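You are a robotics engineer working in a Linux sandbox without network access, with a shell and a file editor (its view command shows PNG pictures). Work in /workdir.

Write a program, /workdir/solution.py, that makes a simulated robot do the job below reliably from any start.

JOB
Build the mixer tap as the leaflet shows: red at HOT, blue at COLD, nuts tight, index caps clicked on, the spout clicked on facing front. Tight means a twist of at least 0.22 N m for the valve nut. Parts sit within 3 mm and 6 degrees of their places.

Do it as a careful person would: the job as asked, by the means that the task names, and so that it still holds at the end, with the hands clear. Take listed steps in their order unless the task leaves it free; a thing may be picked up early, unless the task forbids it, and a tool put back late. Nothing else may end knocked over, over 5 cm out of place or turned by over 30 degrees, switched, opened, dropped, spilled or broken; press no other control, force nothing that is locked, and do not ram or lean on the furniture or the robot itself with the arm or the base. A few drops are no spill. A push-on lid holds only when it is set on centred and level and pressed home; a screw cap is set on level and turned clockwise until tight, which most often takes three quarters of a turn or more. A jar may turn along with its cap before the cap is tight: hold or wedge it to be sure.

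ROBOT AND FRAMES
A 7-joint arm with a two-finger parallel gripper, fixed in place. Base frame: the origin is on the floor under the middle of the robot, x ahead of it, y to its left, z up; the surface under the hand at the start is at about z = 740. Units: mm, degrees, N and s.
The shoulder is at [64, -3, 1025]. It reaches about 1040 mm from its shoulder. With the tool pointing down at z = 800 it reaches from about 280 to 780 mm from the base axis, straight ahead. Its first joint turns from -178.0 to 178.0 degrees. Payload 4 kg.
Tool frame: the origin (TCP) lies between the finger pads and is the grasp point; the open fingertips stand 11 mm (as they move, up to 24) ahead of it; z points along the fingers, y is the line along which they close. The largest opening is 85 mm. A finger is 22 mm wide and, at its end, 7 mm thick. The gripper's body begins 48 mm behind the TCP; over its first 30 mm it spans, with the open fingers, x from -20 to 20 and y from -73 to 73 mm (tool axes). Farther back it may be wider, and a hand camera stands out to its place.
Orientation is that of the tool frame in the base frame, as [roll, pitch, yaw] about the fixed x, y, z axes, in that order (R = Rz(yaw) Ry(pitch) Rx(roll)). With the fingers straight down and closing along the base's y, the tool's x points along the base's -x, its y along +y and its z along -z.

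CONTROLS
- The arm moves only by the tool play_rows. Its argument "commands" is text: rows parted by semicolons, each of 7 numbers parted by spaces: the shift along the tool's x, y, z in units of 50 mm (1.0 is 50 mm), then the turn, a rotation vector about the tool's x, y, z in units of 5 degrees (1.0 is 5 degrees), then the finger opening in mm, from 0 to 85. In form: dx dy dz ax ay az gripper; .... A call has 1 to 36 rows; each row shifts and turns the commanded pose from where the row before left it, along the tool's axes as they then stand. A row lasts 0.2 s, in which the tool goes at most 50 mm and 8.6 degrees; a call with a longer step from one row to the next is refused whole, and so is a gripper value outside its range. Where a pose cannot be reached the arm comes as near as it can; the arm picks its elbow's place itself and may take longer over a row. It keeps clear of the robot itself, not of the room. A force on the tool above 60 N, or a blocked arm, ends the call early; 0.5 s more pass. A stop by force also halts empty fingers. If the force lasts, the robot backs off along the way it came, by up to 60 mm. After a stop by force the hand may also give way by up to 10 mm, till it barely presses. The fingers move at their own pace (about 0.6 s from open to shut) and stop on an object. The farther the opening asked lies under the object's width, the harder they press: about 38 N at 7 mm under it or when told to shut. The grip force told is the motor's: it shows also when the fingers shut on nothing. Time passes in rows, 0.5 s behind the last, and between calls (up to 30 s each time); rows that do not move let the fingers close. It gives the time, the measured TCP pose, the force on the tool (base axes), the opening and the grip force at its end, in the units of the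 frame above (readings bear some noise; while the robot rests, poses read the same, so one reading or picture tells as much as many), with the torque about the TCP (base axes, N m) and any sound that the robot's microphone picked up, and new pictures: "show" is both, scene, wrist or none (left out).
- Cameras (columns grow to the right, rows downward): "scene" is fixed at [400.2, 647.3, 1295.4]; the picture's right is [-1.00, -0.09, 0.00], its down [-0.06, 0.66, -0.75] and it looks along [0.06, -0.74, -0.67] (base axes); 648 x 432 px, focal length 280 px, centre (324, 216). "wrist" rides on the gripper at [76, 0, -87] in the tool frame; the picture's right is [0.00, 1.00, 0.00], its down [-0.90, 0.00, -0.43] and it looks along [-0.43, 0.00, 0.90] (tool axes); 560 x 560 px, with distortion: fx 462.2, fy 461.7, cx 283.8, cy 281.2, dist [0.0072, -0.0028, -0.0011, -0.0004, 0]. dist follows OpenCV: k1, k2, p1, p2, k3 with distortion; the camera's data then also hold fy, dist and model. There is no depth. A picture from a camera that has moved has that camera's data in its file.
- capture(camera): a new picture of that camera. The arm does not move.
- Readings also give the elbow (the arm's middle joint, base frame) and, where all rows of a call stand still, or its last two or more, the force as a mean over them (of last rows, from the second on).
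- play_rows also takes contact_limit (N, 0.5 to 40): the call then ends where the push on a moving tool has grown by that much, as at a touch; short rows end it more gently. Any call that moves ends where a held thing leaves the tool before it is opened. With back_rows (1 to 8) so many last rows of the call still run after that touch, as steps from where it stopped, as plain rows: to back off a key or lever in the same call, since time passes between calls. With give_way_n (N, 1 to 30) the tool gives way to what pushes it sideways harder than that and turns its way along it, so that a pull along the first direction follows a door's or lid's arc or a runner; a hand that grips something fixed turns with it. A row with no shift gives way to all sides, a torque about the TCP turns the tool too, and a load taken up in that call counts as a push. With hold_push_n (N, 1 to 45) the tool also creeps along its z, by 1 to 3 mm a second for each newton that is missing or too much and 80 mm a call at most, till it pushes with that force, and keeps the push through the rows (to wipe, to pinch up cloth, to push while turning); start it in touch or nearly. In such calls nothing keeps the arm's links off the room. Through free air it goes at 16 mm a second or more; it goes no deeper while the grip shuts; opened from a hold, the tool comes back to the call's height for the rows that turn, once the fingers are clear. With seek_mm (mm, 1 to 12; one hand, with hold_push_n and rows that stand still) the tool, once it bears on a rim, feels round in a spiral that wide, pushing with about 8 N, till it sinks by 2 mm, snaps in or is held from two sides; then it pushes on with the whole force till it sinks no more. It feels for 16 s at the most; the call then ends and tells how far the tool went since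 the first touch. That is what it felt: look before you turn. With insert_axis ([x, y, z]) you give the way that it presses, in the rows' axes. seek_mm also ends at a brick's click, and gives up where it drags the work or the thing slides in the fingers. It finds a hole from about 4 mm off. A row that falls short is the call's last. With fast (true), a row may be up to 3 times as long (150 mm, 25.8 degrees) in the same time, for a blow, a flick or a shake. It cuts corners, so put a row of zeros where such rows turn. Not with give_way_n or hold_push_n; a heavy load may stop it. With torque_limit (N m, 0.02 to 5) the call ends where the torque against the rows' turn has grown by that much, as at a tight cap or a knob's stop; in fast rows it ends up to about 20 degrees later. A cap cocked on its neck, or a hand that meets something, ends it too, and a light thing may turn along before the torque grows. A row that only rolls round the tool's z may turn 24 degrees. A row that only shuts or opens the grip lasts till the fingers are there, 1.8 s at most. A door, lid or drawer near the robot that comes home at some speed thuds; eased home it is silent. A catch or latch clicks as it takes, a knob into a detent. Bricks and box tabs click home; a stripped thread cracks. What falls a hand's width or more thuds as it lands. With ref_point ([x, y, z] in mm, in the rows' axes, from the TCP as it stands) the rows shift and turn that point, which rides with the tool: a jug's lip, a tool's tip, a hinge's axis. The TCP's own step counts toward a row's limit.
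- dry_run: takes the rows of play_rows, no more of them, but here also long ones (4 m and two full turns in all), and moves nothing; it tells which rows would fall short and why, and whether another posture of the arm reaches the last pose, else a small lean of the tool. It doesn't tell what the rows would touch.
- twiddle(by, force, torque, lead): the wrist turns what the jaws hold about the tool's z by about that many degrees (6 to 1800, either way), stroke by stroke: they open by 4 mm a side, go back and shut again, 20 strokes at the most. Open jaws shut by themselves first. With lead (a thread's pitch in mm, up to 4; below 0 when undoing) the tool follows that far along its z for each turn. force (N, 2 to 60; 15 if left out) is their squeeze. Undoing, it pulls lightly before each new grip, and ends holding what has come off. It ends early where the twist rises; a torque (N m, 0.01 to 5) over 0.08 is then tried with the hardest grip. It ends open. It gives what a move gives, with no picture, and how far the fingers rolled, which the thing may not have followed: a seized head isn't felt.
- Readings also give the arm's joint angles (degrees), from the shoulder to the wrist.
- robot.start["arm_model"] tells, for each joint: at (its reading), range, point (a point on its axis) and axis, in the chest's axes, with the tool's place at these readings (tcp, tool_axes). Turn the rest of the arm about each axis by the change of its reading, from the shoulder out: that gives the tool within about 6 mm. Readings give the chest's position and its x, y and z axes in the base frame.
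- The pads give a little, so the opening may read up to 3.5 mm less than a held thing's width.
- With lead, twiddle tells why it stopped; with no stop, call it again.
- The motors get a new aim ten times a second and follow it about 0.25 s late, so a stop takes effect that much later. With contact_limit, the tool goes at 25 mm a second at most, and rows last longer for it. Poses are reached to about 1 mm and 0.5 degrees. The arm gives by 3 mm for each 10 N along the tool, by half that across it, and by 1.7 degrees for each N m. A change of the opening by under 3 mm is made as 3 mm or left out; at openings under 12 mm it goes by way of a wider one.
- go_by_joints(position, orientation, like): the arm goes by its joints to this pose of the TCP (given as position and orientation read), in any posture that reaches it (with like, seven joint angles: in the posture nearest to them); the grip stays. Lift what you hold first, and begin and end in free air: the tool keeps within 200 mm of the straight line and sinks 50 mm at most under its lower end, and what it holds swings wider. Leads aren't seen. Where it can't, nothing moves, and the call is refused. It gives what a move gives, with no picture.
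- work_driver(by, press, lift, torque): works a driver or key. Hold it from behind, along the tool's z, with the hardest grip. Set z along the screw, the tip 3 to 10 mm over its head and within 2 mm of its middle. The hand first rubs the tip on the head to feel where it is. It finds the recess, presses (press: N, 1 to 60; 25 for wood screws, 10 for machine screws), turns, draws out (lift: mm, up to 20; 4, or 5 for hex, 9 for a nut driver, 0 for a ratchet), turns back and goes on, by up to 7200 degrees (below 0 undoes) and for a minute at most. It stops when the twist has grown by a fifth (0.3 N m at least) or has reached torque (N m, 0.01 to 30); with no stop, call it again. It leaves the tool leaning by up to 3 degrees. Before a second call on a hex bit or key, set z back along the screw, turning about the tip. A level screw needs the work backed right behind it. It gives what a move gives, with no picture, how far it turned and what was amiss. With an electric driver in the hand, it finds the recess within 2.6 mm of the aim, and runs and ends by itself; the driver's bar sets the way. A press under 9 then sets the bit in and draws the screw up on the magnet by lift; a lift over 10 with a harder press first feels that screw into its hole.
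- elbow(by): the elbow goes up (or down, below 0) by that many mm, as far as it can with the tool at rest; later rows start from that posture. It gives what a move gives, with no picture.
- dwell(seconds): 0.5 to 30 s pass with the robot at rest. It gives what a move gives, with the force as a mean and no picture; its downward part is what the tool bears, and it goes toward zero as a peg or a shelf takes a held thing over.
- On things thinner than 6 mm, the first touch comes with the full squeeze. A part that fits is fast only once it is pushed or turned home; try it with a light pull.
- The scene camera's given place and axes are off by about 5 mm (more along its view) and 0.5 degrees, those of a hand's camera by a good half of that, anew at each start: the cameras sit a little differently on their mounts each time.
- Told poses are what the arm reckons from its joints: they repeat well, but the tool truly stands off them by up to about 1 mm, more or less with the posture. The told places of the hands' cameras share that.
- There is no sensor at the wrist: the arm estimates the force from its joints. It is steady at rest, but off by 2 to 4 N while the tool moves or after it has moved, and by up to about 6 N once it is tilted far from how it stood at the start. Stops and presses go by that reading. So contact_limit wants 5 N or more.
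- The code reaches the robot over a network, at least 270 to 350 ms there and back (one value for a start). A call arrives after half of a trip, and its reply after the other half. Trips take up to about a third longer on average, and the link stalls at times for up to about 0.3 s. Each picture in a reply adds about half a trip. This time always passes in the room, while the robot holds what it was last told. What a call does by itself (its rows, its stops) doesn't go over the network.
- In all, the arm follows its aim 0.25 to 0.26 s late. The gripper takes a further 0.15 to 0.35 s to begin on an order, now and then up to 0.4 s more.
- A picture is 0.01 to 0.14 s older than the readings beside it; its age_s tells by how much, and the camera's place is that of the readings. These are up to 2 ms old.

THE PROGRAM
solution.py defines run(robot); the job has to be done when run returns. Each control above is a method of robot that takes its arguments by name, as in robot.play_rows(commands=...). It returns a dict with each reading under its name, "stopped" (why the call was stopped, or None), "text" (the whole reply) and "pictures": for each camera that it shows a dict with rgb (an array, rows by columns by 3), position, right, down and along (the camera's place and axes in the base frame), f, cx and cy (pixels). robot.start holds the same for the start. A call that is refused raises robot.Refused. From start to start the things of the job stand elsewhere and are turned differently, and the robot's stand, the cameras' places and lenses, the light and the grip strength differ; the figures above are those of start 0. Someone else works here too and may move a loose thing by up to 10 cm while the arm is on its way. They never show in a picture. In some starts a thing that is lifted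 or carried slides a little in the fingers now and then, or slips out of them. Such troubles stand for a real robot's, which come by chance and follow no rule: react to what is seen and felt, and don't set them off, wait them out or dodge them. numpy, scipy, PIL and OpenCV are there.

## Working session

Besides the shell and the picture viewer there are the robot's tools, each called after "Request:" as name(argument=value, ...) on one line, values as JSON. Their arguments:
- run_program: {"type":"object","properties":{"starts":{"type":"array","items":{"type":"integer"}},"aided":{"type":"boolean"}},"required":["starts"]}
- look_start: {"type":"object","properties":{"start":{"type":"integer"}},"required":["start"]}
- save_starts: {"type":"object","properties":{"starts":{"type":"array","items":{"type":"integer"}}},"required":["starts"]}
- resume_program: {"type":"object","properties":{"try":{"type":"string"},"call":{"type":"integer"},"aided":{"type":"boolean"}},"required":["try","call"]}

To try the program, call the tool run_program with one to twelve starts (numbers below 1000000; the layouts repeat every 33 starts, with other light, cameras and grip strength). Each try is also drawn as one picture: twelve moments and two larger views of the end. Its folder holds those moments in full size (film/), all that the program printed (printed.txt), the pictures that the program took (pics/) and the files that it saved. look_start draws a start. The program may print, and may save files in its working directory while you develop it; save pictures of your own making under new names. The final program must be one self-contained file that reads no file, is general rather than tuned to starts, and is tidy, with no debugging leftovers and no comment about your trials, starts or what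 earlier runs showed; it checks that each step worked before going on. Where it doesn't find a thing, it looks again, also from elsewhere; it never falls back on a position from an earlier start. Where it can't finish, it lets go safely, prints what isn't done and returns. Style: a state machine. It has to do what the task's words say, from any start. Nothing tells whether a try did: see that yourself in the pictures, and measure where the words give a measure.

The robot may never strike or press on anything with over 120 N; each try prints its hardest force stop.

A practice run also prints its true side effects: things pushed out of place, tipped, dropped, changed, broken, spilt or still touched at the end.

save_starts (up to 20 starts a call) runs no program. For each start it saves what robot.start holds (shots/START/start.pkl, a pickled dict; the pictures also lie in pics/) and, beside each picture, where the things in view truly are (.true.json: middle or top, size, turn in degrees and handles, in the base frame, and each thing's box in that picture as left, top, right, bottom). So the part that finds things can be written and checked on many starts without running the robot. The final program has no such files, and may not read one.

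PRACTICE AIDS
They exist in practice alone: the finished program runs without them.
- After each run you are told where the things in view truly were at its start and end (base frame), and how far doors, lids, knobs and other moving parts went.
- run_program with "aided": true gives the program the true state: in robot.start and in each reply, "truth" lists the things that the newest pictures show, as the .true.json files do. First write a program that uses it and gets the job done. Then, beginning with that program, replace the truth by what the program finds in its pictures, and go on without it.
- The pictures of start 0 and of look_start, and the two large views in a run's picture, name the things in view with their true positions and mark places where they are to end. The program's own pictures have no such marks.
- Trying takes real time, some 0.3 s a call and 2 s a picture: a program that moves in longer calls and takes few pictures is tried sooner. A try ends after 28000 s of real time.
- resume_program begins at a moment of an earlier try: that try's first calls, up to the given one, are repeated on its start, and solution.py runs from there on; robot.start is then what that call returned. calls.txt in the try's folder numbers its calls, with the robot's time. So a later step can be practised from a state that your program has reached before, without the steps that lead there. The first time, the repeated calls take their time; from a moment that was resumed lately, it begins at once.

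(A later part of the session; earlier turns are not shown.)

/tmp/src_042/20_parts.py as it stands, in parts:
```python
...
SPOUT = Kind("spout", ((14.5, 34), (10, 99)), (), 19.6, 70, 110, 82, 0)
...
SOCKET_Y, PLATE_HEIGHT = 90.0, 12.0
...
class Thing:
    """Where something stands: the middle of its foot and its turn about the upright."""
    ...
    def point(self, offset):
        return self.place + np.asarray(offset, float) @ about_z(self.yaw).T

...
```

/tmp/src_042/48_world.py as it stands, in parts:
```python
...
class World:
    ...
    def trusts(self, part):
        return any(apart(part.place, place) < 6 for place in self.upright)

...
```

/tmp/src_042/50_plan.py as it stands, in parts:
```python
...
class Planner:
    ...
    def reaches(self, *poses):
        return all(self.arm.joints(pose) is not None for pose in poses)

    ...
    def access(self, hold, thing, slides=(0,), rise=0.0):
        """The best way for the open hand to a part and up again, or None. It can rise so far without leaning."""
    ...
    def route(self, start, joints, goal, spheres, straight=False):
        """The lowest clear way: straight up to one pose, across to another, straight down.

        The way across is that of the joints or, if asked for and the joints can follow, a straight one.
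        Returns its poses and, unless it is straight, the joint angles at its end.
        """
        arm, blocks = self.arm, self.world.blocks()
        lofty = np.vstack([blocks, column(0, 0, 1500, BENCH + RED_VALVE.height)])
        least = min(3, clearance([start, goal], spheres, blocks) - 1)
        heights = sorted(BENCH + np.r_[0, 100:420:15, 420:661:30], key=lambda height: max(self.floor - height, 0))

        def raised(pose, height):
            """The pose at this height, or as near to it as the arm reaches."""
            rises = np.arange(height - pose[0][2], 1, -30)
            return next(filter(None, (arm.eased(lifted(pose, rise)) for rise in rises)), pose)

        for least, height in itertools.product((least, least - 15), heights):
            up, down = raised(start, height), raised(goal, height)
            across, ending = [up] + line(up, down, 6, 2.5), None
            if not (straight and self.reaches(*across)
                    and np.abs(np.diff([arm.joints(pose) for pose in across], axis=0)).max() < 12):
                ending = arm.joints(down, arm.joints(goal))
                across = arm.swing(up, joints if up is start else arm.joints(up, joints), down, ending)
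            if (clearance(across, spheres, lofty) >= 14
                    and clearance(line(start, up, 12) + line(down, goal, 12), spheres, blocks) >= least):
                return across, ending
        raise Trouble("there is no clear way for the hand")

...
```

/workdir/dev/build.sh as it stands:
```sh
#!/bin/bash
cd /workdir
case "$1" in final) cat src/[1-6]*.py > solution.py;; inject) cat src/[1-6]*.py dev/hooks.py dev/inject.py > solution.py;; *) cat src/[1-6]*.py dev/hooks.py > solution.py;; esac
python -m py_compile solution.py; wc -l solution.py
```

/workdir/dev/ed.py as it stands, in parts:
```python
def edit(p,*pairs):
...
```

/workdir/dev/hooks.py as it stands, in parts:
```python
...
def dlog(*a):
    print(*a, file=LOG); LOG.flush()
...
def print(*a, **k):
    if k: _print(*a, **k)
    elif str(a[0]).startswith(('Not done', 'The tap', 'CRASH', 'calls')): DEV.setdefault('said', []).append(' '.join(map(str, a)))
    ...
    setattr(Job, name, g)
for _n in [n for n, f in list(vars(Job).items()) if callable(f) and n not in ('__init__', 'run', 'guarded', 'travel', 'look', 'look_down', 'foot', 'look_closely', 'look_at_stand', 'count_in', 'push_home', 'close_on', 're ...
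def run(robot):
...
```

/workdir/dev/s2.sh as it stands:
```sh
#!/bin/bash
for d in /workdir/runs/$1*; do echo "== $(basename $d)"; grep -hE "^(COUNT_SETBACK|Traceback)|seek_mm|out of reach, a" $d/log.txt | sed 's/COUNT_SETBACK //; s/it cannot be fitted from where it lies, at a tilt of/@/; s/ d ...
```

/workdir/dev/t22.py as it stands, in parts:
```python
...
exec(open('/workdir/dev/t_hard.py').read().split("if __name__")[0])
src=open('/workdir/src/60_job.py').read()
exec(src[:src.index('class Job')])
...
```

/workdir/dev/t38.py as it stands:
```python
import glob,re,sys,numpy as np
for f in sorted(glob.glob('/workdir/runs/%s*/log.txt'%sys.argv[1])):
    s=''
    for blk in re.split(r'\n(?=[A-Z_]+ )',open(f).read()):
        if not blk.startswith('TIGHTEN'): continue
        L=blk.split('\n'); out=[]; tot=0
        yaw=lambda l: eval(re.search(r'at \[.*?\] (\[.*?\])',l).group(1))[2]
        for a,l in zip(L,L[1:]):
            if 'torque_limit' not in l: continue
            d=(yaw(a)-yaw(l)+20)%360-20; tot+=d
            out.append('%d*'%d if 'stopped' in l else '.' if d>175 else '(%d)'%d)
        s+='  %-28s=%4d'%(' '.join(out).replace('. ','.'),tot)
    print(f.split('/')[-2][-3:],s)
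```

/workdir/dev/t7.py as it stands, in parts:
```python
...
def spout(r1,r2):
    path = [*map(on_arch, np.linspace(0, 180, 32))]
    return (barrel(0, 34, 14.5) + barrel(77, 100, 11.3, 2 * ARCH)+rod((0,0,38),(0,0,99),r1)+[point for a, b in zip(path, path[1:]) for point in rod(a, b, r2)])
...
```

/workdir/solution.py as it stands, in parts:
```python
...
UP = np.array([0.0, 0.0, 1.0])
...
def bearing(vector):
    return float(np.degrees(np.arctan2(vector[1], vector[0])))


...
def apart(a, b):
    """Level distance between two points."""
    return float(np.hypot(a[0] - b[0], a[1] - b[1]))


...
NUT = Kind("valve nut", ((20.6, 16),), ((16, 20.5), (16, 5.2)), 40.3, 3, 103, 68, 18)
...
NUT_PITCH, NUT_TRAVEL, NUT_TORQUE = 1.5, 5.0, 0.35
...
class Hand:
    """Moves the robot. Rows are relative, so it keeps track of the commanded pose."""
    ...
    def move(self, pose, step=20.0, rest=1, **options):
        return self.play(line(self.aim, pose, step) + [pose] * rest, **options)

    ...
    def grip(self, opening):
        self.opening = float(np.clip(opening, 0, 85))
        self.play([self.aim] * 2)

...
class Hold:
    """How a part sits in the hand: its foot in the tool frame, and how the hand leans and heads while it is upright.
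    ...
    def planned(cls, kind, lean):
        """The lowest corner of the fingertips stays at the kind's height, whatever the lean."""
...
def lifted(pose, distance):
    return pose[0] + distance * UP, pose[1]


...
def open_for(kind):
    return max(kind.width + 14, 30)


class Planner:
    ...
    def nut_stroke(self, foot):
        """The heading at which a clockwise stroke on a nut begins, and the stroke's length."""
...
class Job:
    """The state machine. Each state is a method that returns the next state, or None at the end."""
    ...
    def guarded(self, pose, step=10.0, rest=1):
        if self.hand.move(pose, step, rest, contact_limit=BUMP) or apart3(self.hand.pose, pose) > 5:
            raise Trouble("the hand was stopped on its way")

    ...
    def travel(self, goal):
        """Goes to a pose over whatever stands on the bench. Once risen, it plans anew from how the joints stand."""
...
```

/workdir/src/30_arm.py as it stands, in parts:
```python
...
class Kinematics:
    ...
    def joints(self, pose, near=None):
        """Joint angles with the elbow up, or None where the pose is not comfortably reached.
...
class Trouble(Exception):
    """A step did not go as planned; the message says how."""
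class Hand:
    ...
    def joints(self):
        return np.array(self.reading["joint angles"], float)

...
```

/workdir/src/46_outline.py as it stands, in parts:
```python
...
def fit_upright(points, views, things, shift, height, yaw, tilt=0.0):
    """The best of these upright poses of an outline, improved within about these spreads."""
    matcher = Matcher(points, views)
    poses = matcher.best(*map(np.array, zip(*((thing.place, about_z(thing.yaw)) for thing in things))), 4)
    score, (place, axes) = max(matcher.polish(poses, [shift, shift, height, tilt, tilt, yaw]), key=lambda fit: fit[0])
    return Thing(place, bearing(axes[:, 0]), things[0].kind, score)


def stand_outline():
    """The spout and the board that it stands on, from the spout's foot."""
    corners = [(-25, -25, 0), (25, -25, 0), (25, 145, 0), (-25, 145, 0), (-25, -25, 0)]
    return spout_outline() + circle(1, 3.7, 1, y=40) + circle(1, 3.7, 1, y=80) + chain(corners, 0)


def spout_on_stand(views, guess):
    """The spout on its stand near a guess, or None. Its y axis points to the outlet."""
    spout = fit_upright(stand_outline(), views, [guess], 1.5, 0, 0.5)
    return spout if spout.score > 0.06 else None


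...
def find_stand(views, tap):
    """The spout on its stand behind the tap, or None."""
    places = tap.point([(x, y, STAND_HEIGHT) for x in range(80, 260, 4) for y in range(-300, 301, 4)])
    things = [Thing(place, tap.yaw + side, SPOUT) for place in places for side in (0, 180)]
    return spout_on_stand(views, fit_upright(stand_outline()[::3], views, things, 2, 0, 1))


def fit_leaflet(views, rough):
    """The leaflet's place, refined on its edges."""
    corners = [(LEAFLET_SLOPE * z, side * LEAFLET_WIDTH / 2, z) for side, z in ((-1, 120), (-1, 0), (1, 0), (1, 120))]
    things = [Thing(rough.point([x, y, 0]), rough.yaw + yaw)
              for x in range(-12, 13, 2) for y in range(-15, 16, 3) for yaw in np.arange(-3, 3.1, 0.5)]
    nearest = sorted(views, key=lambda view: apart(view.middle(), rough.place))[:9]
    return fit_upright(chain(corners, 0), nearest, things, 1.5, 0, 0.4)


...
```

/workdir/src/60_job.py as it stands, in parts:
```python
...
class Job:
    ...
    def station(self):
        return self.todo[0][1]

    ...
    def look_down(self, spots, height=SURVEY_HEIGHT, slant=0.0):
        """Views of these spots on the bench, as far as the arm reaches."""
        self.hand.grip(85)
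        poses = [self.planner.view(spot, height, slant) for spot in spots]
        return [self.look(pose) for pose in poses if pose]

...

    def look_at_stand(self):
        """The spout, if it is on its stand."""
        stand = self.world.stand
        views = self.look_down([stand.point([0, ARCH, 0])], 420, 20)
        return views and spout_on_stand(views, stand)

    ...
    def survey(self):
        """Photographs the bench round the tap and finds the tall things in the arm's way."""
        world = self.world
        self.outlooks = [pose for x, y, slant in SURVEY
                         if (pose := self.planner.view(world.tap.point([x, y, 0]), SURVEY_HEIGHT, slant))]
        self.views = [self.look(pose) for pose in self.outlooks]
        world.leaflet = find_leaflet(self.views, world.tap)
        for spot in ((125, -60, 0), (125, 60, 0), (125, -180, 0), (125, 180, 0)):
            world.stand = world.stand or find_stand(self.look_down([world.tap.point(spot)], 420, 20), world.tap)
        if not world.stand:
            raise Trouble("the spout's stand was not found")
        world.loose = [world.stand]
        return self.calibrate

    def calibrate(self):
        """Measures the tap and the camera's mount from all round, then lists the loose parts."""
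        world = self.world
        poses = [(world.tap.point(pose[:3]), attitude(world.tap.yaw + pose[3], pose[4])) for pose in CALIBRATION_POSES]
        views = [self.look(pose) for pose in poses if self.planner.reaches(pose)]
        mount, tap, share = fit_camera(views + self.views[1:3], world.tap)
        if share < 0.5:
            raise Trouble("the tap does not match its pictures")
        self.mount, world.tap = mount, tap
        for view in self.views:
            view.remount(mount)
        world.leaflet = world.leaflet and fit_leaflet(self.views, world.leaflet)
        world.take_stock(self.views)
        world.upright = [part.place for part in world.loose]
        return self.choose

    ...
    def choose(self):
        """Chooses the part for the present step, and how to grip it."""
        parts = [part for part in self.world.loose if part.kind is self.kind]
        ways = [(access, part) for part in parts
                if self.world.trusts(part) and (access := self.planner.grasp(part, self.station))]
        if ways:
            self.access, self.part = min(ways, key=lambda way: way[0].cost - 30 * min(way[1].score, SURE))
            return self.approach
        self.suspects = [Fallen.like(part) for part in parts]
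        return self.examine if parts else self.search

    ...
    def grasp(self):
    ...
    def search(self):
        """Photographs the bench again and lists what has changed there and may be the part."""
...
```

```bash
cd /workdir; python - <<'E'
exec(open('/workdir/dev/ed.py').read())
edit('src/46_outline.py',
(("    things = [Thing(place, tap.yaw + side, SPOUT) for place in places for side in (0, 180)]","\n\ndef fit_leaflet"),
"""    either_way = [[Thing(place, tap.yaw + side, SPOUT) for place in places] for side in (0, 180)]
    fits = [spout_on_stand(views, fit_upright(stand_outline()[::3], views, things, 2, 0, 1)) for things in either_way]
    return max(filter(None, fits), key=lambda spout: spout.score, default=None)
"""),
('''    """The spout on its stand behind the tap, or None."""''','''    """The spout on its stand behind the tap, or None. It looks much the same either way round."""'''))
edit('src/60_job.py',
(("        for spot in ((125, -60, 0), (125, 60, 0), (125, -180, 0), (125, 180, 0)):","        return self.calibrate"),
"        self.seek_stand()\n"),
('''    def look_at_stand(self):
''','''    def seek_stand(self):
        """Looks along the back of the tap till the spout shows on its stand."""
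        world = self.world
        for y in (-60, 60, -180, 180):
            views = self.look_down([world.tap.point([125, y, 0])], 420, 20)
            stand = views and find_stand(views, world.tap)
            if stand:
                world.stand, world.loose = stand, [stand]
                return
        raise Trouble("the spout's stand was not found")

    def look_at_stand(self):
'''),
('''        """Measures the tap and the camera's mount from all round, then lists the loose parts."""''',
 '''        """Measures the tap and the camera's mount from all round, and with that mount all the rest."""'''),
('''        world.leaflet = world.leaflet and fit_leaflet(self.views, world.leaflet)
''','''        world.leaflet = world.leaflet and fit_leaflet(self.views, world.leaflet)
        self.seek_stand()
'''),
(('''        """Chooses the part for the present step, and how to grip it."""''','''            return self.approach'''),
'''        """Chooses the part for the present step and its grip: one that is clearly seen and on the station's side."""
        world = self.world
        side = (world.station(self.station) - world.tap.place) / SOCKET_Y
        parts = [part for part in world.loose if part.kind is self.kind]
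        ways = [(access.cost - 300 * min(part.score, 0.6) - 0.15 * side @ part.place, access, part) for part in parts
                if world.trusts(part) and (access := self.planner.grasp(part, self.station))]
        if ways:
            _, self.access, self.part = min(ways, key=lambda way: way[0])
'''))
edit('src/50_plan.py',
('''            if not (straight and self.reaches(*across)
''','''            if not (straight and self.reaches(*across) and np.abs(arm.joints(up) - joints).max() < 70
'''))
s=open('dev/hooks.py').read().replace("'look_at_stand',","'look_at_stand', 'seek_stand',"); open('dev/hooks.py','w').write(s)
E
cat > dev/t48.py <<'E'
import glob,re,numpy as np
for f in sorted(glob.glob('/workdir/runs/0[34]*/log.txt')):
    if f.split('/')[-2][:3] not in ('036','040','041','042','044','045'): continue
    L=open(f).read().split('\n'); t0=p0=None
    for i,l in enumerate(L):
        if l.startswith(('GRASP','PICK_UP')): st=i
        if 'left the tool' in l:
            g=[k for k in L[st:i+1] if k.startswith('   #') and 'capture' not in k]
            T=lambda k:int(re.search(r' t(\d+)',k).group(1)); P=lambda k:np.array(eval(re.search(r'at (\[.*?\])',k).group(1)))
            low=min(range(len(g)),key=lambda j:P(g[j])[2]-0.01*j)
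            nxt=next((k for k in L[i:] if 'suspects [(' in k),''); q=eval(nxt.split('suspects')[1])[0] if nxt else None
            print(f.split('/')[-2][-3:],'%-16s'%' '.join(L[i+1].split()[1:4]),'dt %2d'%(T(l)-T(g[low])),l.split()[1],'h %3.0f'%(P(l)[2]-765),'way %3.0f'%np.hypot(*(P(l)-P(g[low]))[:2]),q and 'off %3.0f tilt %d'%(np.hypot(*(P(l)-q[0])[:2]),q[1]))
E
python dev/t48.py
```

```text
163 bearing ring middle dt  5 play h  45 way   0 off   1 tilt 0
166 spout collar middle dt 10 go_b h 151 way  82 off  39 tilt 0
169 valve shroud hot dt  9 play h 118 way   1 off  50 tilt 180
169 valve shroud hot dt  5 play h  43 way   0 off 242 tilt 0
171 valve nut hot    dt  9 play h  97 way   0 off   8 tilt 0
234 red valve hot    dt  8 play h 130 way   0 off  30 tilt 91
235 red index cap    dt 11 play h 149 way   0 off   1 tilt 0
239 valve shroud hot dt  6 play h  45 way   0 off   2 tilt 0
240 valve nut hot    dt  5 play h  46 way   0 off  13 tilt 0
240 red index cap    dt 12 go_b h 153 way 113 off 108 tilt 180
245 valve nut hot    dt  5 play h  33 way   1 off 464 tilt 0
249 valve shroud hot dt  5 play h  87 way   0 off  66 tilt 180
253 blue valve cold  dt  5 play h  74 way   1 off   1 tilt 0
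254 valve nut cold   dt 15 go_b h 152 way  51 off  25 tilt 180
254 valve nut cold   dt 15 go_b h  98 way  16 off  76 tilt 180
254 valve nut cold   dt 15 go_b h  96 way  41 off 113 tilt 0
256 valve shroud hot dt 13 go_b h 167 way 165 off  27 tilt 0
310 valve shroud cold dt  5 play h  40 way   1 off   1 tilt 0
310 blue index cap   dt 10 go_b h 151 way  45 off 203 tilt 89
310 blue index cap   dt 13 go_b h 106 way  71 off  64 tilt 180
310 blue index cap   dt  9 play h 165 way   1 off  57 tilt 0
315 cross handle cold dt  8 play h 112 way   0 off   8 tilt 0
315 bearing ring middle dt 13 go_b h 140 way 193 off  18 tilt 180
320 blue valve cold  dt  5 play h  72 way   0 off   1 tilt 0
320 valve nut cold   dt  6 play h  42 way   1 off   7 tilt 0
322 red valve hot    dt  5 play h  72 way   1 off   0 tilt 0
327 bearing ring middle dt  6 play h  62 way   0 off   7 tilt 0
328 blue valve cold  dt  5 play h  73 way   0 off  27 tilt 93
328 blue valve cold  dt  5 play h  68 way   1 off  41 tilt 0
328 valve nut cold   dt 15 go_b h 161 way 204 off 270 tilt 96
329 red valve hot    dt 16 go_b h 146 way 116 off 147 tilt 100
329 valve shroud cold dt  2 play h  50 way   0 off   6 tilt 0
329 spout collar middle dt  9 play h 115 way   1 off 149 tilt 0
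```

```bash
cd /workdir; dev/build.sh
```

```text
2156 solution.py
```

Request:
run_program(starts=[323,330,331,332,333,334,335,336,337,338])

```text
start 323: the program ran to its end; ended at 1205 s after 463 calls; force stops 0; side effects: none; picture: runs/046_start323/film.png
truly, at the start (base frame, mm): red valve middle [701.0, 115.0, 771.0], turned -176.0 degrees; valve shroud middle [354.0, 83.0, 753.0], turned 170.0 degrees; cross handle middle [648.0, 298.0, 750.0], turned -173.0 degrees; blue valve middle [493.0, -349.0, 771.0], turned -102.0 degrees; valve shroud middle [487.0, -92.0, 753.0], turned -131.0 degrees; cross handle middle [571.0, -450.0, 750.0], turned -55.0 degrees; bearing ring middle [766.0, 6.0, 744.0], turned -97.0 degrees; spout collar middle [809.0, -286.0, 747.0], turned -50.0 degrees; valve nut middle [499.0, 144.0, 748.0], turned 172.0 degrees; red index cap middle [503.0, 70.0, 747.0], turned 177.0 degrees; valve nut middle [679.0, -289.0, 748.0], turned -81.0 degrees; blue index cap middle [595.0, -323.0, 747.0], turned 81.0 degrees; swan neck spout middle [725.0, -146.0, 838.0], turned 180.0 degrees
truly, at the end (base frame, mm): valve shroud middle [600.0, 9.0, 813.0], turned -179.0 degrees; cross handle middle [600.0, 9.0, 836.0], turned -179.0 degrees; valve shroud middle [600.0, -170.0, 813.0], turned -143.0 degrees; cross handle middle [600.0, -171.0, 836.0], turned -90.0 degrees; spout collar middle [601.0, -81.0, 815.0], turned -90.0 degrees; red index cap middle [600.0, 10.0, 855.0], turned 169.0 degrees; blue index cap middle [600.0, -170.0, 855.0], turned 95.0 degrees; swan neck spout middle [541.0, -80.0, 908.0], turned -90.0 degrees
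calls 463 sim 1204.6 real 554 0 calls 463 sim 1204.6 real 554

start 330: the program ran to its end; ended at 1381 s after 525 calls; force stops 0; side effects: none; picture: runs/046_start330/film.png
truly, at the start (base frame, mm): red valve middle [458.0, 119.0, 771.0], turned -128.0 degrees; valve shroud middle [424.0, 226.0, 753.0], turned 11.0 degrees; cross handle middle [429.0, 372.0, 750.0], turned 91.0 degrees; blue valve middle [471.0, -58.0, 771.0], turned -66.0 degrees; valve shroud middle [702.0, -152.0, 753.0], turned 119.0 degrees; cross handle middle [531.0, -302.0, 750.0], turned -68.0 degrees; bearing ring middle [502.0, 372.0, 744.0], turned 25.0 degrees; spout collar middle [677.0, -292.0, 747.0], turned 158.0 degrees; valve nut middle [706.0, 217.0, 748.0], turned -81.0 degrees; red index cap middle [593.0, 324.0, 747.0], turned 133.0 degrees; valve nut middle [625.0, -183.0, 748.0], turned -113.0 degrees; blue index cap middle [534.0, -125.0, 747.0], turned -47.0 degrees; swan neck spout middle [725.0, 4.0, 838.0], turned 180.0 degrees
truly, at the end (base frame, mm): valve shroud middle [599.0, 161.0, 813.0], turned 9.0 degrees; cross handle middle [601.0, 161.0, 836.0], turned 90.0 degrees; valve shroud middle [600.0, -19.0, 813.0], turned 105.0 degrees; cross handle middle [600.0, -19.0, 836.0], turned -90.0 degrees; spout collar middle [600.0, 70.0, 815.0], turned -121.0 degrees; red index cap middle [600.0, 160.0, 855.0], turned 119.0 degrees; blue index cap middle [600.0, -19.0, 855.0], turned 18.0 degrees; swan neck spout middle [541.0, 70.0, 908.0], turned -90.0 degrees
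calls 525 sim 1381.0 real 691 0 calls 525 sim 1381.0 real 691

start 331: the program ran to its end; ended at 1180 s after 464 calls; force stops 0; side effects: none; picture: runs/046_start331/film.png
truly, at the start (base frame, mm): red valve middle [698.0, 138.0, 771.0], turned 172.0 degrees; valve shroud middle [591.0, 397.0, 753.0], turned 133.0 degrees; cross handle middle [458.0, 226.0, 750.0], turned -1.0 degrees; blue valve middle [388.0, -235.0, 771.0], turned 62.0 degrees; valve shroud middle [405.0, 38.0, 753.0], turned -45.0 degrees; cross handle middle [793.0, -145.0, 750.0], turned -162.0 degrees; bearing ring middle [679.0, 302.0, 744.0], turned -103.0 degrees; spout collar middle [571.0, -317.0, 747.0], turned -82.0 degrees; valve nut middle [534.0, 228.0, 748.0], turned -67.0 degrees; red index cap middle [394.0, 218.0, 747.0], turned -73.0 degrees; valve nut middle [549.0, -179.0, 748.0], turned -113.0 degrees; blue index cap middle [473.0, -167.0, 747.0], turned 98.0 degrees; swan neck spout middle [675.0, -46.0, 838.0], turned 180.0 degrees
truly, at the end (base frame, mm): valve shroud middle [551.0, 109.0, 813.0], turned 128.0 degrees; cross handle middle [551.0, 109.0, 836.0], turned 0.0 degrees; valve shroud middle [549.0, -71.0, 813.0], turned -75.0 degrees; cross handle middle [549.0, -70.0, 836.0], turned 180.0 degrees; spout collar middle [550.0, 20.0, 815.0], turned -99.0 degrees; red index cap middle [551.0, 110.0, 855.0], turned -94.0 degrees; blue index cap middle [550.0, -70.0, 855.0], turned -176.0 degrees; swan neck spout middle [491.0, 20.0, 908.0], turned -90.0 degrees
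calls 464 sim 1179.5 real 552 0 calls 464 sim 1179.5 real 552

start 332: the program ran to its end; ended at 1329 s after 513 calls; force stops 0; side effects: none; picture: runs/046_start332/film.png
truly, at the start (base frame, mm): red valve middle [666.0, 354.0, 771.0], turned -31.0 degrees; valve shroud middle [467.0, 164.0, 753.0], turned -107.0 degrees; cross handle middle [413.0, 317.0, 750.0], turned 21.0 degrees; blue valve middle [638.0, -352.0, 771.0], turned -37.0 degrees; valve shroud middle [726.0, -132.0, 753.0], turned -139.0 degrees; cross handle middle [506.0, -126.0, 750.0], turned 120.0 degrees; bearing ring middle [546.0, 258.0, 744.0], turned 114.0 degrees; spout collar middle [503.0, -260.0, 747.0], turned 103.0 degrees; valve nut middle [692.0, 287.0, 748.0], turned -83.0 degrees; red index cap middle [536.0, 349.0, 747.0], turned -137.0 degrees; valve nut middle [652.0, -130.0, 748.0], turned -84.0 degrees; blue index cap middle [575.0, -217.0, 747.0], turned -63.0 degrees; swan neck spout middle [725.0, 4.0, 838.0], turned 180.0 degrees
truly, at the end (base frame, mm): valve shroud middle [599.0, 160.0, 813.0], turned -100.0 degrees; cross handle middle [600.0, 161.0, 836.0], turned 0.0 degrees; valve shroud middle [601.0, -19.0, 813.0], turned -110.0 degrees; cross handle middle [600.0, -20.0, 836.0], turned 90.0 degrees; spout collar middle [600.0, 71.0, 815.0], turned -173.0 degrees; red index cap middle [600.0, 160.0, 855.0], turned -156.0 degrees; blue index cap middle [600.0, -20.0, 855.0], turned -42.0 degrees; swan neck spout middle [541.0, 70.0, 908.0], turned -90.0 degrees
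calls 513 sim 1328.7 real 658 0 calls 513 sim 1328.7 real 658

start 333: the program ran to its end; ended at 1208 s after 463 calls; force stops 0; side effects: none; picture: runs/046_start333/film.png
truly, at the start (base frame, mm): red valve middle [725.0, 232.0, 771.0], turned -68.0 degrees; valve shroud middle [686.0, 91.0, 753.0], turned 38.0 degrees; cross handle middle [436.0, 100.0, 750.0], turned 149.0 degrees; blue valve middle [738.0, -179.0, 771.0], turned 77.0 degrees; valve shroud middle [421.0, 10.0, 753.0], turned 159.0 degrees; cross handle middle [629.0, -274.0, 750.0], turned 68.0 degrees; bearing ring middle [493.0, 359.0, 744.0], turned -134.0 degrees; spout collar middle [729.0, -341.0, 747.0], turned -12.0 degrees; valve nut middle [554.0, 223.0, 748.0], turned -93.0 degrees; red index cap middle [607.0, 238.0, 747.0], turned -113.0 degrees; valve nut middle [556.0, -185.0, 748.0], turned -79.0 degrees; blue index cap middle [663.0, -195.0, 747.0], turned 99.0 degrees; swan neck spout middle [725.0, -46.0, 838.0], turned -180.0 degrees
truly, at the end (base frame, mm): valve shroud middle [599.0, 111.0, 813.0], turned 75.0 degrees; cross handle middle [600.0, 110.0, 836.0], turned 180.0 degrees; valve shroud middle [599.0, -69.0, 813.0], turned 108.0 degrees; cross handle middle [600.0, -69.0, 836.0], turned 90.0 degrees; spout collar middle [600.0, 21.0, 815.0], turned 69.0 degrees; red index cap middle [600.0, 110.0, 855.0], turned -125.0 degrees; blue index cap middle [600.0, -70.0, 855.0], turned 109.0 degrees; swan neck spout middle [541.0, 20.0, 908.0], turned -90.0 degrees
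calls 460 sim 1207.8 real 595 0 calls 460 sim 1207.8 real 595

start 334: the program ran to its end; ended at 1586 s after 589 calls; force stops 0; side effects: none; picture: runs/046_start334/film.png
truly, at the start (base frame, mm): red valve middle [526.0, 232.0, 771.0], turned 165.0 degrees; valve shroud middle [600.0, 427.0, 753.0], turned -100.0 degrees; cross handle middle [731.0, 262.0, 750.0], turned 169.0 degrees; blue valve middle [868.0, -263.0, 771.0], turned 139.0 degrees; valve shroud middle [729.0, 153.0, 753.0], turned 140.0 degrees; cross handle middle [576.0, -289.0, 750.0], turned -163.0 degrees; bearing ring middle [815.0, 429.0, 744.0], turned 68.0 degrees; spout collar middle [472.0, -154.0, 747.0], turned -139.0 degrees; valve nut middle [620.0, 278.0, 748.0], turned -22.0 degrees; valve nut middle [598.0, -167.0, 748.0], turned -99.0 degrees; blue index cap middle [474.0, -76.0, 747.0], turned 113.0 degrees; swan neck spout middle [725.0, 4.0, 838.0], turned -180.0 degrees
truly, at the end (base frame, mm): valve shroud middle [600.0, 160.0, 813.0], turned -108.0 degrees; cross handle middle [600.0, 160.0, 836.0], turned 180.0 degrees; valve shroud middle [600.0, -20.0, 813.0], turned 73.0 degrees; cross handle middle [600.0, -20.0, 836.0], turned 180.0 degrees; spout collar middle [600.0, 69.0, 815.0], turned -66.0 degrees; red index cap middle [600.0, 160.0, 855.0], turned -131.0 degrees; blue index cap middle [600.0, -20.0, 855.0], turned 122.0 degrees; swan neck spout middle [541.0, 70.0, 908.0], turned -90.0 degrees
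calls 588 sim 1585.5 real 778 0 calls 588 sim 1585.5 real 778

start 335: the program ran to its end; ended at 1332 s after 514 calls; force stops 0; side effects: none; picture: runs/046_start335/film.png
truly, at the start (base frame, mm): red valve middle [669.0, 129.0, 771.0], turned 26.0 degrees; valve shroud middle [391.0, 164.0, 753.0], turned 116.0 degrees; cross handle middle [666.0, 214.0, 750.0], turned -40.0 degrees; blue valve middle [719.0, -147.0, 771.0], turned -179.0 degrees; valve shroud middle [411.0, 5.0, 753.0], turned 123.0 degrees; cross handle middle [530.0, -270.0, 750.0], turned 159.0 degrees; bearing ring middle [666.0, 311.0, 744.0], turned 179.0 degrees; spout collar middle [638.0, -185.0, 747.0], turned 107.0 degrees; valve nut middle [579.0, 304.0, 748.0], turned -55.0 degrees; red index cap middle [475.0, 356.0, 747.0], turned -120.0 degrees; valve nut middle [450.0, -123.0, 748.0], turned -59.0 degrees; blue index cap middle [552.0, -143.0, 747.0], turned -81.0 degrees; swan neck spout middle [675.0, 4.0, 838.0], turned 180.0 degrees
truly, at the end (base frame, mm): valve shroud middle [550.0, 160.0, 813.0], turned 121.0 degrees; cross handle middle [550.0, 160.0, 836.0], turned 0.0 degrees; valve shroud middle [549.0, -20.0, 813.0], turned 94.0 degrees; cross handle middle [550.0, -20.0, 836.0], turned 180.0 degrees; spout collar middle [550.0, 71.0, 815.0], turned -179.0 degrees; red index cap middle [550.0, 160.0, 855.0], turned -142.0 degrees; blue index cap middle [550.0, -20.0, 855.0], turned -68.0 degrees; swan neck spout middle [491.0, 70.0, 908.0], turned -90.0 degrees
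calls 513 sim 1332.1 real 671 0 calls 513 sim 1332.1 real 671

start 336: the program ran to its end; ended at 1639 s after 627 calls; force stops 0; side effects: none; picture: runs/046_start336/film.png
truly, at the start (base frame, mm): red valve middle [279.0, -645.0, 771.0], turned -46.0 degrees; valve shroud middle [223.0, -446.0, 753.0], turned 120.0 degrees; cross handle middle [48.0, -428.0, 750.0], turned 14.0 degrees; blue valve middle [24.0, -339.0, 771.0], turned 94.0 degrees; valve shroud middle [-25.0, -779.0, 753.0], turned 53.0 degrees; cross handle middle [-146.0, -723.0, 750.0], turned -157.0 degrees; bearing ring middle [474.0, -688.0, 744.0], turned 171.0 degrees; spout collar middle [-255.0, -513.0, 747.0], turned -58.0 degrees; valve nut middle [331.0, -493.0, 748.0], turned 5.0 degrees; red index cap middle [393.0, -438.0, 747.0], turned 117.0 degrees; valve nut middle [-88.0, -460.0, 748.0], turned -163.0 degrees; blue index cap middle [-155.0, -525.0, 747.0], turned 160.0 degrees; swan neck spout middle [54.0, -675.0, 838.0], turned 90.0 degrees
truly, at the end (base frame, mm): valve shroud middle [209.0, -550.0, 813.0], turned 129.0 degrees; cross handle middle [209.0, -550.0, 836.0], turned 90.0 degrees; valve shroud middle [29.0, -550.0, 813.0], turned 89.0 degrees; cross handle middle [29.0, -550.0, 836.0], turned -180.0 degrees; spout collar middle [119.0, -550.0, 815.0], turned 30.0 degrees; red index cap middle [209.0, -550.0, 855.0], turned 95.0 degrees; blue index cap middle [30.0, -549.0, 855.0], turned 179.0 degrees; swan neck spout middle [120.0, -491.0, 908.0], turned 180.0 degrees
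calls 626 sim 1638.8 real 841 0 calls 626 sim 1638.8 real 841

start 337: the program ran to its end; ended at 1294 s after 513 calls; force stops 0; side effects: none; picture: runs/046_start337/film.png
truly, at the start (base frame, mm): red valve middle [450.0, -84.0, 771.0], turned -33.0 degrees; valve shroud middle [722.0, 217.0, 753.0], turned -84.0 degrees; cross handle middle [579.0, 370.0, 750.0], turned 121.0 degrees; blue valve middle [562.0, 165.0, 771.0], turned -108.0 degrees; valve shroud middle [492.0, -172.0, 753.0], turned 39.0 degrees; cross handle middle [331.0, -188.0, 750.0], turned 94.0 degrees; bearing ring middle [484.0, 260.0, 744.0], turned 33.0 degrees; spout collar middle [755.0, -359.0, 747.0], turned 137.0 degrees; valve nut middle [636.0, 169.0, 748.0], turned 13.0 degrees; red index cap middle [457.0, 100.0, 747.0], turned -164.0 degrees; valve nut middle [636.0, -246.0, 748.0], turned 178.0 degrees; blue index cap middle [567.0, -323.0, 747.0], turned -91.0 degrees; swan neck spout middle [725.0, -96.0, 838.0], turned 180.0 degrees
truly, at the end (base frame, mm): valve shroud middle [600.0, 59.0, 813.0], turned -76.0 degrees; cross handle middle [601.0, 60.0, 836.0], turned 90.0 degrees; valve shroud middle [600.0, -120.0, 813.0], turned 28.0 degrees; cross handle middle [601.0, -120.0, 836.0], turned 90.0 degrees; spout collar middle [601.0, -30.0, 815.0], turned 102.0 degrees; red index cap middle [600.0, 60.0, 855.0], turned -172.0 degrees; blue index cap middle [600.0, -120.0, 855.0], turned -71.0 degrees; swan neck spout middle [541.0, -30.0, 908.0], turned -90.0 degrees
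calls 513 sim 1294.3 real 625 0 calls 513 sim 1294.3 real 625

start 338: the program ran to its end; ended at 1204 s after 459 calls; force stops 0; side effects: none; picture: runs/046_start338/film.png
truly, at the start (base frame, mm): red valve middle [547.0, 104.0, 771.0], turned 72.0 degrees; valve shroud middle [497.0, 296.0, 753.0], turned 103.0 degrees; cross handle middle [697.0, 39.0, 750.0], turned -146.0 degrees; blue valve middle [454.0, -14.0, 771.0], turned 169.0 degrees; valve shroud middle [471.0, -199.0, 753.0], turned 99.0 degrees; cross handle middle [560.0, -407.0, 750.0], turned 136.0 degrees; bearing ring middle [703.0, -43.0, 744.0], turned -118.0 degrees; spout collar middle [348.0, -214.0, 747.0], turned -110.0 degrees; valve nut middle [635.0, 128.0, 748.0], turned 37.0 degrees; valve nut middle [661.0, -303.0, 748.0], turned -64.0 degrees; blue index cap middle [446.0, -311.0, 747.0], turned -106.0 degrees; swan neck spout middle [725.0, -146.0, 838.0], turned 180.0 degrees
truly, at the end (base frame, mm): valve shroud middle [601.0, 9.0, 813.0], turned 96.0 degrees; cross handle middle [601.0, 10.0, 836.0], turned -90.0 degrees; valve shroud middle [600.0, -170.0, 813.0], turned 95.0 degrees; cross handle middle [600.0, -170.0, 836.0], turned 90.0 degrees; spout collar middle [601.0, -80.0, 815.0], turned -128.0 degrees; red index cap middle [600.0, 10.0, 855.0], turned -127.0 degrees; blue index cap middle [599.0, -170.0, 855.0], turned -85.0 degrees; swan neck spout middle [541.0, -80.0, 908.0], turned -90.0 degrees
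calls 459 sim 1204.0 real 596 0 calls 459 sim 1204.0 real 596
```

```bash
cd /workdir; dev/s2.sh 046 | paste - - | cut -c1-500; cp -r src /tmp/src_046; python dev/t38.py 046;  grep -h "^   tap" runs/046*/log.txt | grep -o "^   tap [^(]*\|('spout', [^)]*)" | paste - - - - | cut -c1-260
```

```text
== 046_start323	
== 046_start330	 spout collar SLIP |
== 046_start331	
== 046_start332	 nut hot the fingers closed to 0 mm, not on it |
== 046_start333	 SEEK 5 |
== 046_start334	 SEEK 5 | nut cold SLIP | nut cold @ 180 | nut cold SLIP |
== 046_start335	 spout SLIP | spout @ 92 |
== 046_start336	 shroud cold SLIP | handle hot SLIP | handle hot @ 180 |
== 046_start337	 nut cold the fingers closed to 0 mm, not on it |
== 046_start338	 SEEK 5 |
323   ......10* 14*               =1106  ......29* 1*                =1110
330   ......22* 5*                =1109  ......31* 4*                =1117
331   ......13* 4*                =1098  ......26* 8*                =1116
332   ......12* 18*               =1111  ....171* .42* 4*            =1120
333   ......27* 1*                =1111  87* .....126* 12*           =1127
334   .....103* 89* 21*           =1114  ......26* 7*                =1113
335   ......27* 2*                =1110  ......14* 9*                =1103
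336   ......15* 24*               =1121  ......17* 19*               =1117
337   ......124* 5*               =1211  ......19* 39*               =1139
338   ......17* 52*               =1150  ......11* 20*               =1113
   tap [603.2, -82.4, 740.0] 0.18 [0.0, 0.0, 0.0, 0.0, 0.0, 0.0] [	('spout', [730.5, -89.2], np.float32(0.1)	   tap [600.1, -81.0, 740.2] -0.05 [-1.5, 1.9, 6.7, 0.2, 0.3, -0.1] [	('spout', [725.1, -206.0], np.float32(0.17)
   tap [598.5, 69.8, 740.0] 0.05 [0.0, 0.0, 0.0, 0.0, 0.0, 0.0] [	('spout', [722.3, -54.8], np.float32(0.19)	   tap [600.1, 69.4, 739.7] -0.13 [0.5, -2.5, 0.4, 0.1, -0.1, -0.1] [	('spout', [724.9, -56.1], np.float32(0.19)
   tap [547.4, 23.6, 740.0] 0.86 [0.0, 0.0, 0.0, 0.0, 0.0, 0.0] [	('spout', [672.9, -101.1], np.float32(0.16)	   tap [549.5, 20.1, 739.0] 0.01 [1.6, -1.3, 2.8, -0.1, -0.4, -0.1] [	('spout', [674.7, -105.1], np.float32(0.18)
   tap [600.3, 69.2, 740.0] -0.29 [0.0, 0.0, 0.0, 0.0, 0.0, 0.0] [	('spout', [725.2, -55.6], np.float32(0.21)	   tap [601.0, 70.8, 740.6] -0.02 [-0.9, -0.5, -0.4, -0.1, 0.1, 0.1] [	('spout', [726.0, -54.2], np.float32(0.2)
   tap [599.7, 21.6, 740.0] -0.01 [0.0, 0.0, 0.0, 0.0, 0.0, 0.0] [	('spout', [724.4, -103.6], np.float32(0.18)	   tap [599.9, 20.2, 739.8] -0.02 [2.4, -0.5, -0.2, -0.0, 0.2, -0.1] [	('spout', [724.9, -105.2], np.float32(0.2)
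   tap [598.6, 71.4, 740.0] 0.04 [0.0, 0.0, 0.0, 0.0, 0.0, 0.0] [	('spout', [723.5, -53.5], np.float32(0.19)	   tap [600.2, 69.3, 740.0] -0.01 [1.3, -1.4, -0.4, -0.0, -0.1, -0.1] [	('spout', [725.0, -56.0], np.float32(0.19)
   tap [547.7, 73.9, 740.0] 0.19 [0.0, 0.0, 0.0, 0.0, 0.0, 0.0] [	('spout', [675.3, -50.7], np.float32(0.14)	   tap [549.2, 70.7, 739.7] 0.1 [4.6, 0.4, 6.1, -0.0, -0.1, -0.1] [	('spout', [674.4, -55.1], np.float32(0.21)
   tap [121.7, -543.5, 740.0] -89.52 [0.0, 0.0, 0.0, 0.0, 0.0, 0.0] [	('spout', [-2.6, -669.5], np.float32(0.16)	   tap [118.8, -549.6, 739.6] -90.02 [-0.1, -3.1, -2.1, -0.3, -0.4, -0.2] [	('spout', [-6.0, -674.9], np.float32(0.19)
   tap [604.2, -30.8, 740.0] 0.0 [0.0, 0.0, 0.0, 0.0, 0.0, 0.0] [	('spout', [728.7, -156.1], np.float32(0.2)	   tap [600.8, -30.8, 739.6] 0.02 [-0.3, 0.7, 0.5, 0.3, -0.1, -0.0] [	('spout', [725.8, -155.9], np.float32(0.2)
   tap [602.1, -84.9, 740.0] -0.7 [0.0, 0.0, 0.0, 0.0, 0.0, 0.0] [	('spout', [726.8, -209.1], np.float32(0.14)	   tap [600.7, -80.2, 740.1] 0.01 [-4.5, 2.2, -4.7, 0.0, -0.1, 0.3] [	('spout', [725.8, -205.8], np.float32(0.21)
```

```bash
cd /workdir; for s in 338 337; do grep "torque_limit': 0.35" runs/046_start$s/log.txt | sed 's/.*at \[/[/; s/the commanded.*//' | cut -c1-260; echo; done | awk 'NR<=8 || (NR>=18)' | cut -c1-250
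```

```text
[600.1, 9.9, 833.1] [-179.9, 0.0, -89.3] F [-6.7, -0.4, 0.9] T [0.26, -0.26, -0.08] g 39.5 q3 54 
[600.0, 9.8, 831.5] [-179.9, 0.0, -89.4] F [-4.9, -0.4, -0.5] T [0.2, -0.09, -0.04] g 39.5 q3 31 
[600.0, 10.1, 830.3] [-179.8, 0.2, -89.3] F [-6.3, -0.8, 1.6] T [0.25, -0.13, 0.05] g 39.5 q3 33 
[599.8, 9.9, 830.2] [-179.9, 0.0, -89.4] F [-2.9, -0.1, -1.6] T [0.11, -0.42, -0.17] g 39.5 q3 39 
[600.1, 9.7, 829.4] [180.0, 0.1, -88.8] F [-2.2, -0.6, 0.2] T [0.21, 0.26, 0.01] g 39.5 q3 34 
[600.1, 9.6, 828.5] [180.0, 0.1, -89.4] F [-3.3, -1.9, 1.3] T [0.0, -0.52, -0.05] g 39.5 q3 28 
[600.3, 10.5, 827.3] [-179.8, -0.3, 73.9] F [-0.4, 2.7, -1.5] T [-0.16, -0.16, -0.12] g 39.5 q3 -43 stopped in row 3: the torque grew by the amount asked; 
[600.3, 10.4, 828.7] [-179.9, 0.3, 39.1] F [-4.3, 0.9, -1.7] T [0.03, -0.52, 0.04] g 40.0 q3 -18 stopped in row 4: the torque grew by the amount asked; 
[600.1, 59.3, 832.3] [180.0, 0.2, -83.6] F [-3.1, -0.6, 2.4] T [0.03, 0.11, 0.24] g 40.7 q3 57 
[599.9, 60.1, 830.9] [-179.9, 0.0, -83.8] F [-3.2, 0.3, -0.6] T [0.06, -0.09, 0.06] g 40.7 q3 36 
[599.9, 59.8, 829.1] [-179.9, 0.0, -83.8] F [-1.8, 0.2, 0.6] T [-0.01, 0.15, 0.08] g 40.5 q3 38 
[600.0, 59.7, 830.1] [-180.0, 0.0, -83.7] F [0.8, -0.5, -0.1] T [0.07, 0.28, 0.11] g 40.0 q3 31 
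[599.9, 59.9, 828.5] [-179.8, 0.2, -84.0] F [-4.6, -0.8, -0.7] T [0.38, -0.26, 0.09] g 39.6 q3 39 
[599.8, 59.8, 827.6] [-179.8, 0.3, -84.3] F [-3.5, 0.4, 2.2] T [0.19, 0.08, 0.05] g 39.6 q3 34 
[600.3, 59.2, 826.4] [179.8, -0.1, -28.4] F [1.3, 0.5, -0.6] T [-0.17, 0.14, 0.03] g 40.0 q3 7 stopped in row 9: the torque grew by the amount asked; 
[600.0, 58.6, 827.6] [180.0, -0.3, 90.6] F [0.7, 1.0, -0.8] T [-0.09, 0.28, -0.11] g 40.5 q3 -52 stopped in row 2: the torque grew by the amount asked; 
[599.9, -120.9, 832.3] [-180.0, 0.0, -102.7] F [-3.4, 0.0, 2.7] T [-0.01, 0.05, 0.12] g 40.7 q3 49 
[599.8, -120.3, 831.4] [-179.9, 0.0, -102.5] F [-4.3, 1.7, 0.5] T [-0.09, -0.03, 0.1] g 40.7 q3 37 
[599.9, -119.9, 830.1] [-179.9, 0.1, -102.5] F [-2.4, 0.1, 2.3] T [0.1, 0.09, 0.17] g 40.7 q3 31 
[599.9, -120.4, 830.2] [-180.0, 0.0, -103.2] F [-1.9, -0.7, -0.2] T [0.03, 0.36, 0.21] g 40.7 q3 38 
[599.6, -120.8, 829.0] [180.0, 0.0, -102.9] F [-2.2, -1.0, 0.0] T [0.02, 0.17, 0.15] g 40.7 q3 34 
[599.7, -120.5, 828.0] [-180.0, -0.3, -102.8] F [-2.7, -1.6, -1.1] T [0.14, 0.13, 0.07] g 40.7 q3 35 
[600.7, -119.1, 826.8] [-179.7, -0.2, 58.0] F [1.4, 0.7, 0.1] T [-0.05, 0.21, 0.0] g 40.0 q3 -42 stopped in row 3: the torque grew by the amount asked; 
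[599.9, -120.4, 828.0] [179.9, 0.0, 39.0] F [1.0, 2.5, -0.8] T [-0.34, 0.23, 0.12] g 39.6 q3 -28 stopped in row 4: the torque grew by the amount asked; 
```

```bash
cd /workdir; cat > dev/nutexp.py <<'E'

# ---- experiment: how far does the nut truly turn in each stroke, and in extra ones
_play = Hand.play
def nut_yaw(job):
    job.robot.capture(camera='wrist')
    t = min([t for t in job.robot.truth if t['name'] == 'valve nut'], key=lambda t: apart(t['centre'], job.part.place), default=None)
    return t and (t['yaw'], t['centre'][2])
def play(self, poses, **k):
    job = self.robot.job
    if 'torque_limit' not in k or job.kind is not NUT: return _play(self, poses, **k)
    a, h = nut_yaw(job), bearing(self.pose[1][:, 0]); t0 = self.reading['wrist_torque'][2]
    r = _play(self, poses, **k); b = nut_yaw(job)
    dlog('STROKE', k['torque_limit'], 'hand %.0f' % ((h - bearing(self.pose[1][:, 0]) + 20) % 360 - 20), a and b and 'nut %.1f z %.2f' % ((a[0] - b[0] + 20) % 360 - 20, b[1]), 'T %.2f %.2f' % (t0, self.reading['wrist_torque'][2]), 'grip', self.reading['grasp_force'], '*' if r else '')
    return r
Hand.play = play
_adv = Job.advance
def advance(self):
    if self.kind is NUT:
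        hand, hold = self.hand, Hold.planned(NUT, 0); first, length = self.planner.nut_stroke(self.part.place)
        pose = lambda h: hold.pose(self.part.place - NUT_TRAVEL * UP, h)
        hand.grip(open_for(NUT)); self.travel(lifted(pose(first), 60)); self.guarded(pose(first)); dlog('STROKE extra')
        for limit, step in ((0.35, 15), (0.25, 2), (0.35, 2), (0.5, 2)):
            hand.grip(0); hand.play([pose(first - a) for a in range(step, min(36 * step, length) + 1, step)], torque_limit=limit)
            hand.grip(open_for(NUT)); hand.move(pose(first), 6)
        hand.move(lifted(hand.aim, 75))
        if self.station == 'cold': return None
    return _adv(self)
Job.advance = advance
E
cat src/[1-6]*.py dev/hooks.py dev/nutexp.py > solution.py; python -m py_compile solution.py
```

```text
(no output)
```

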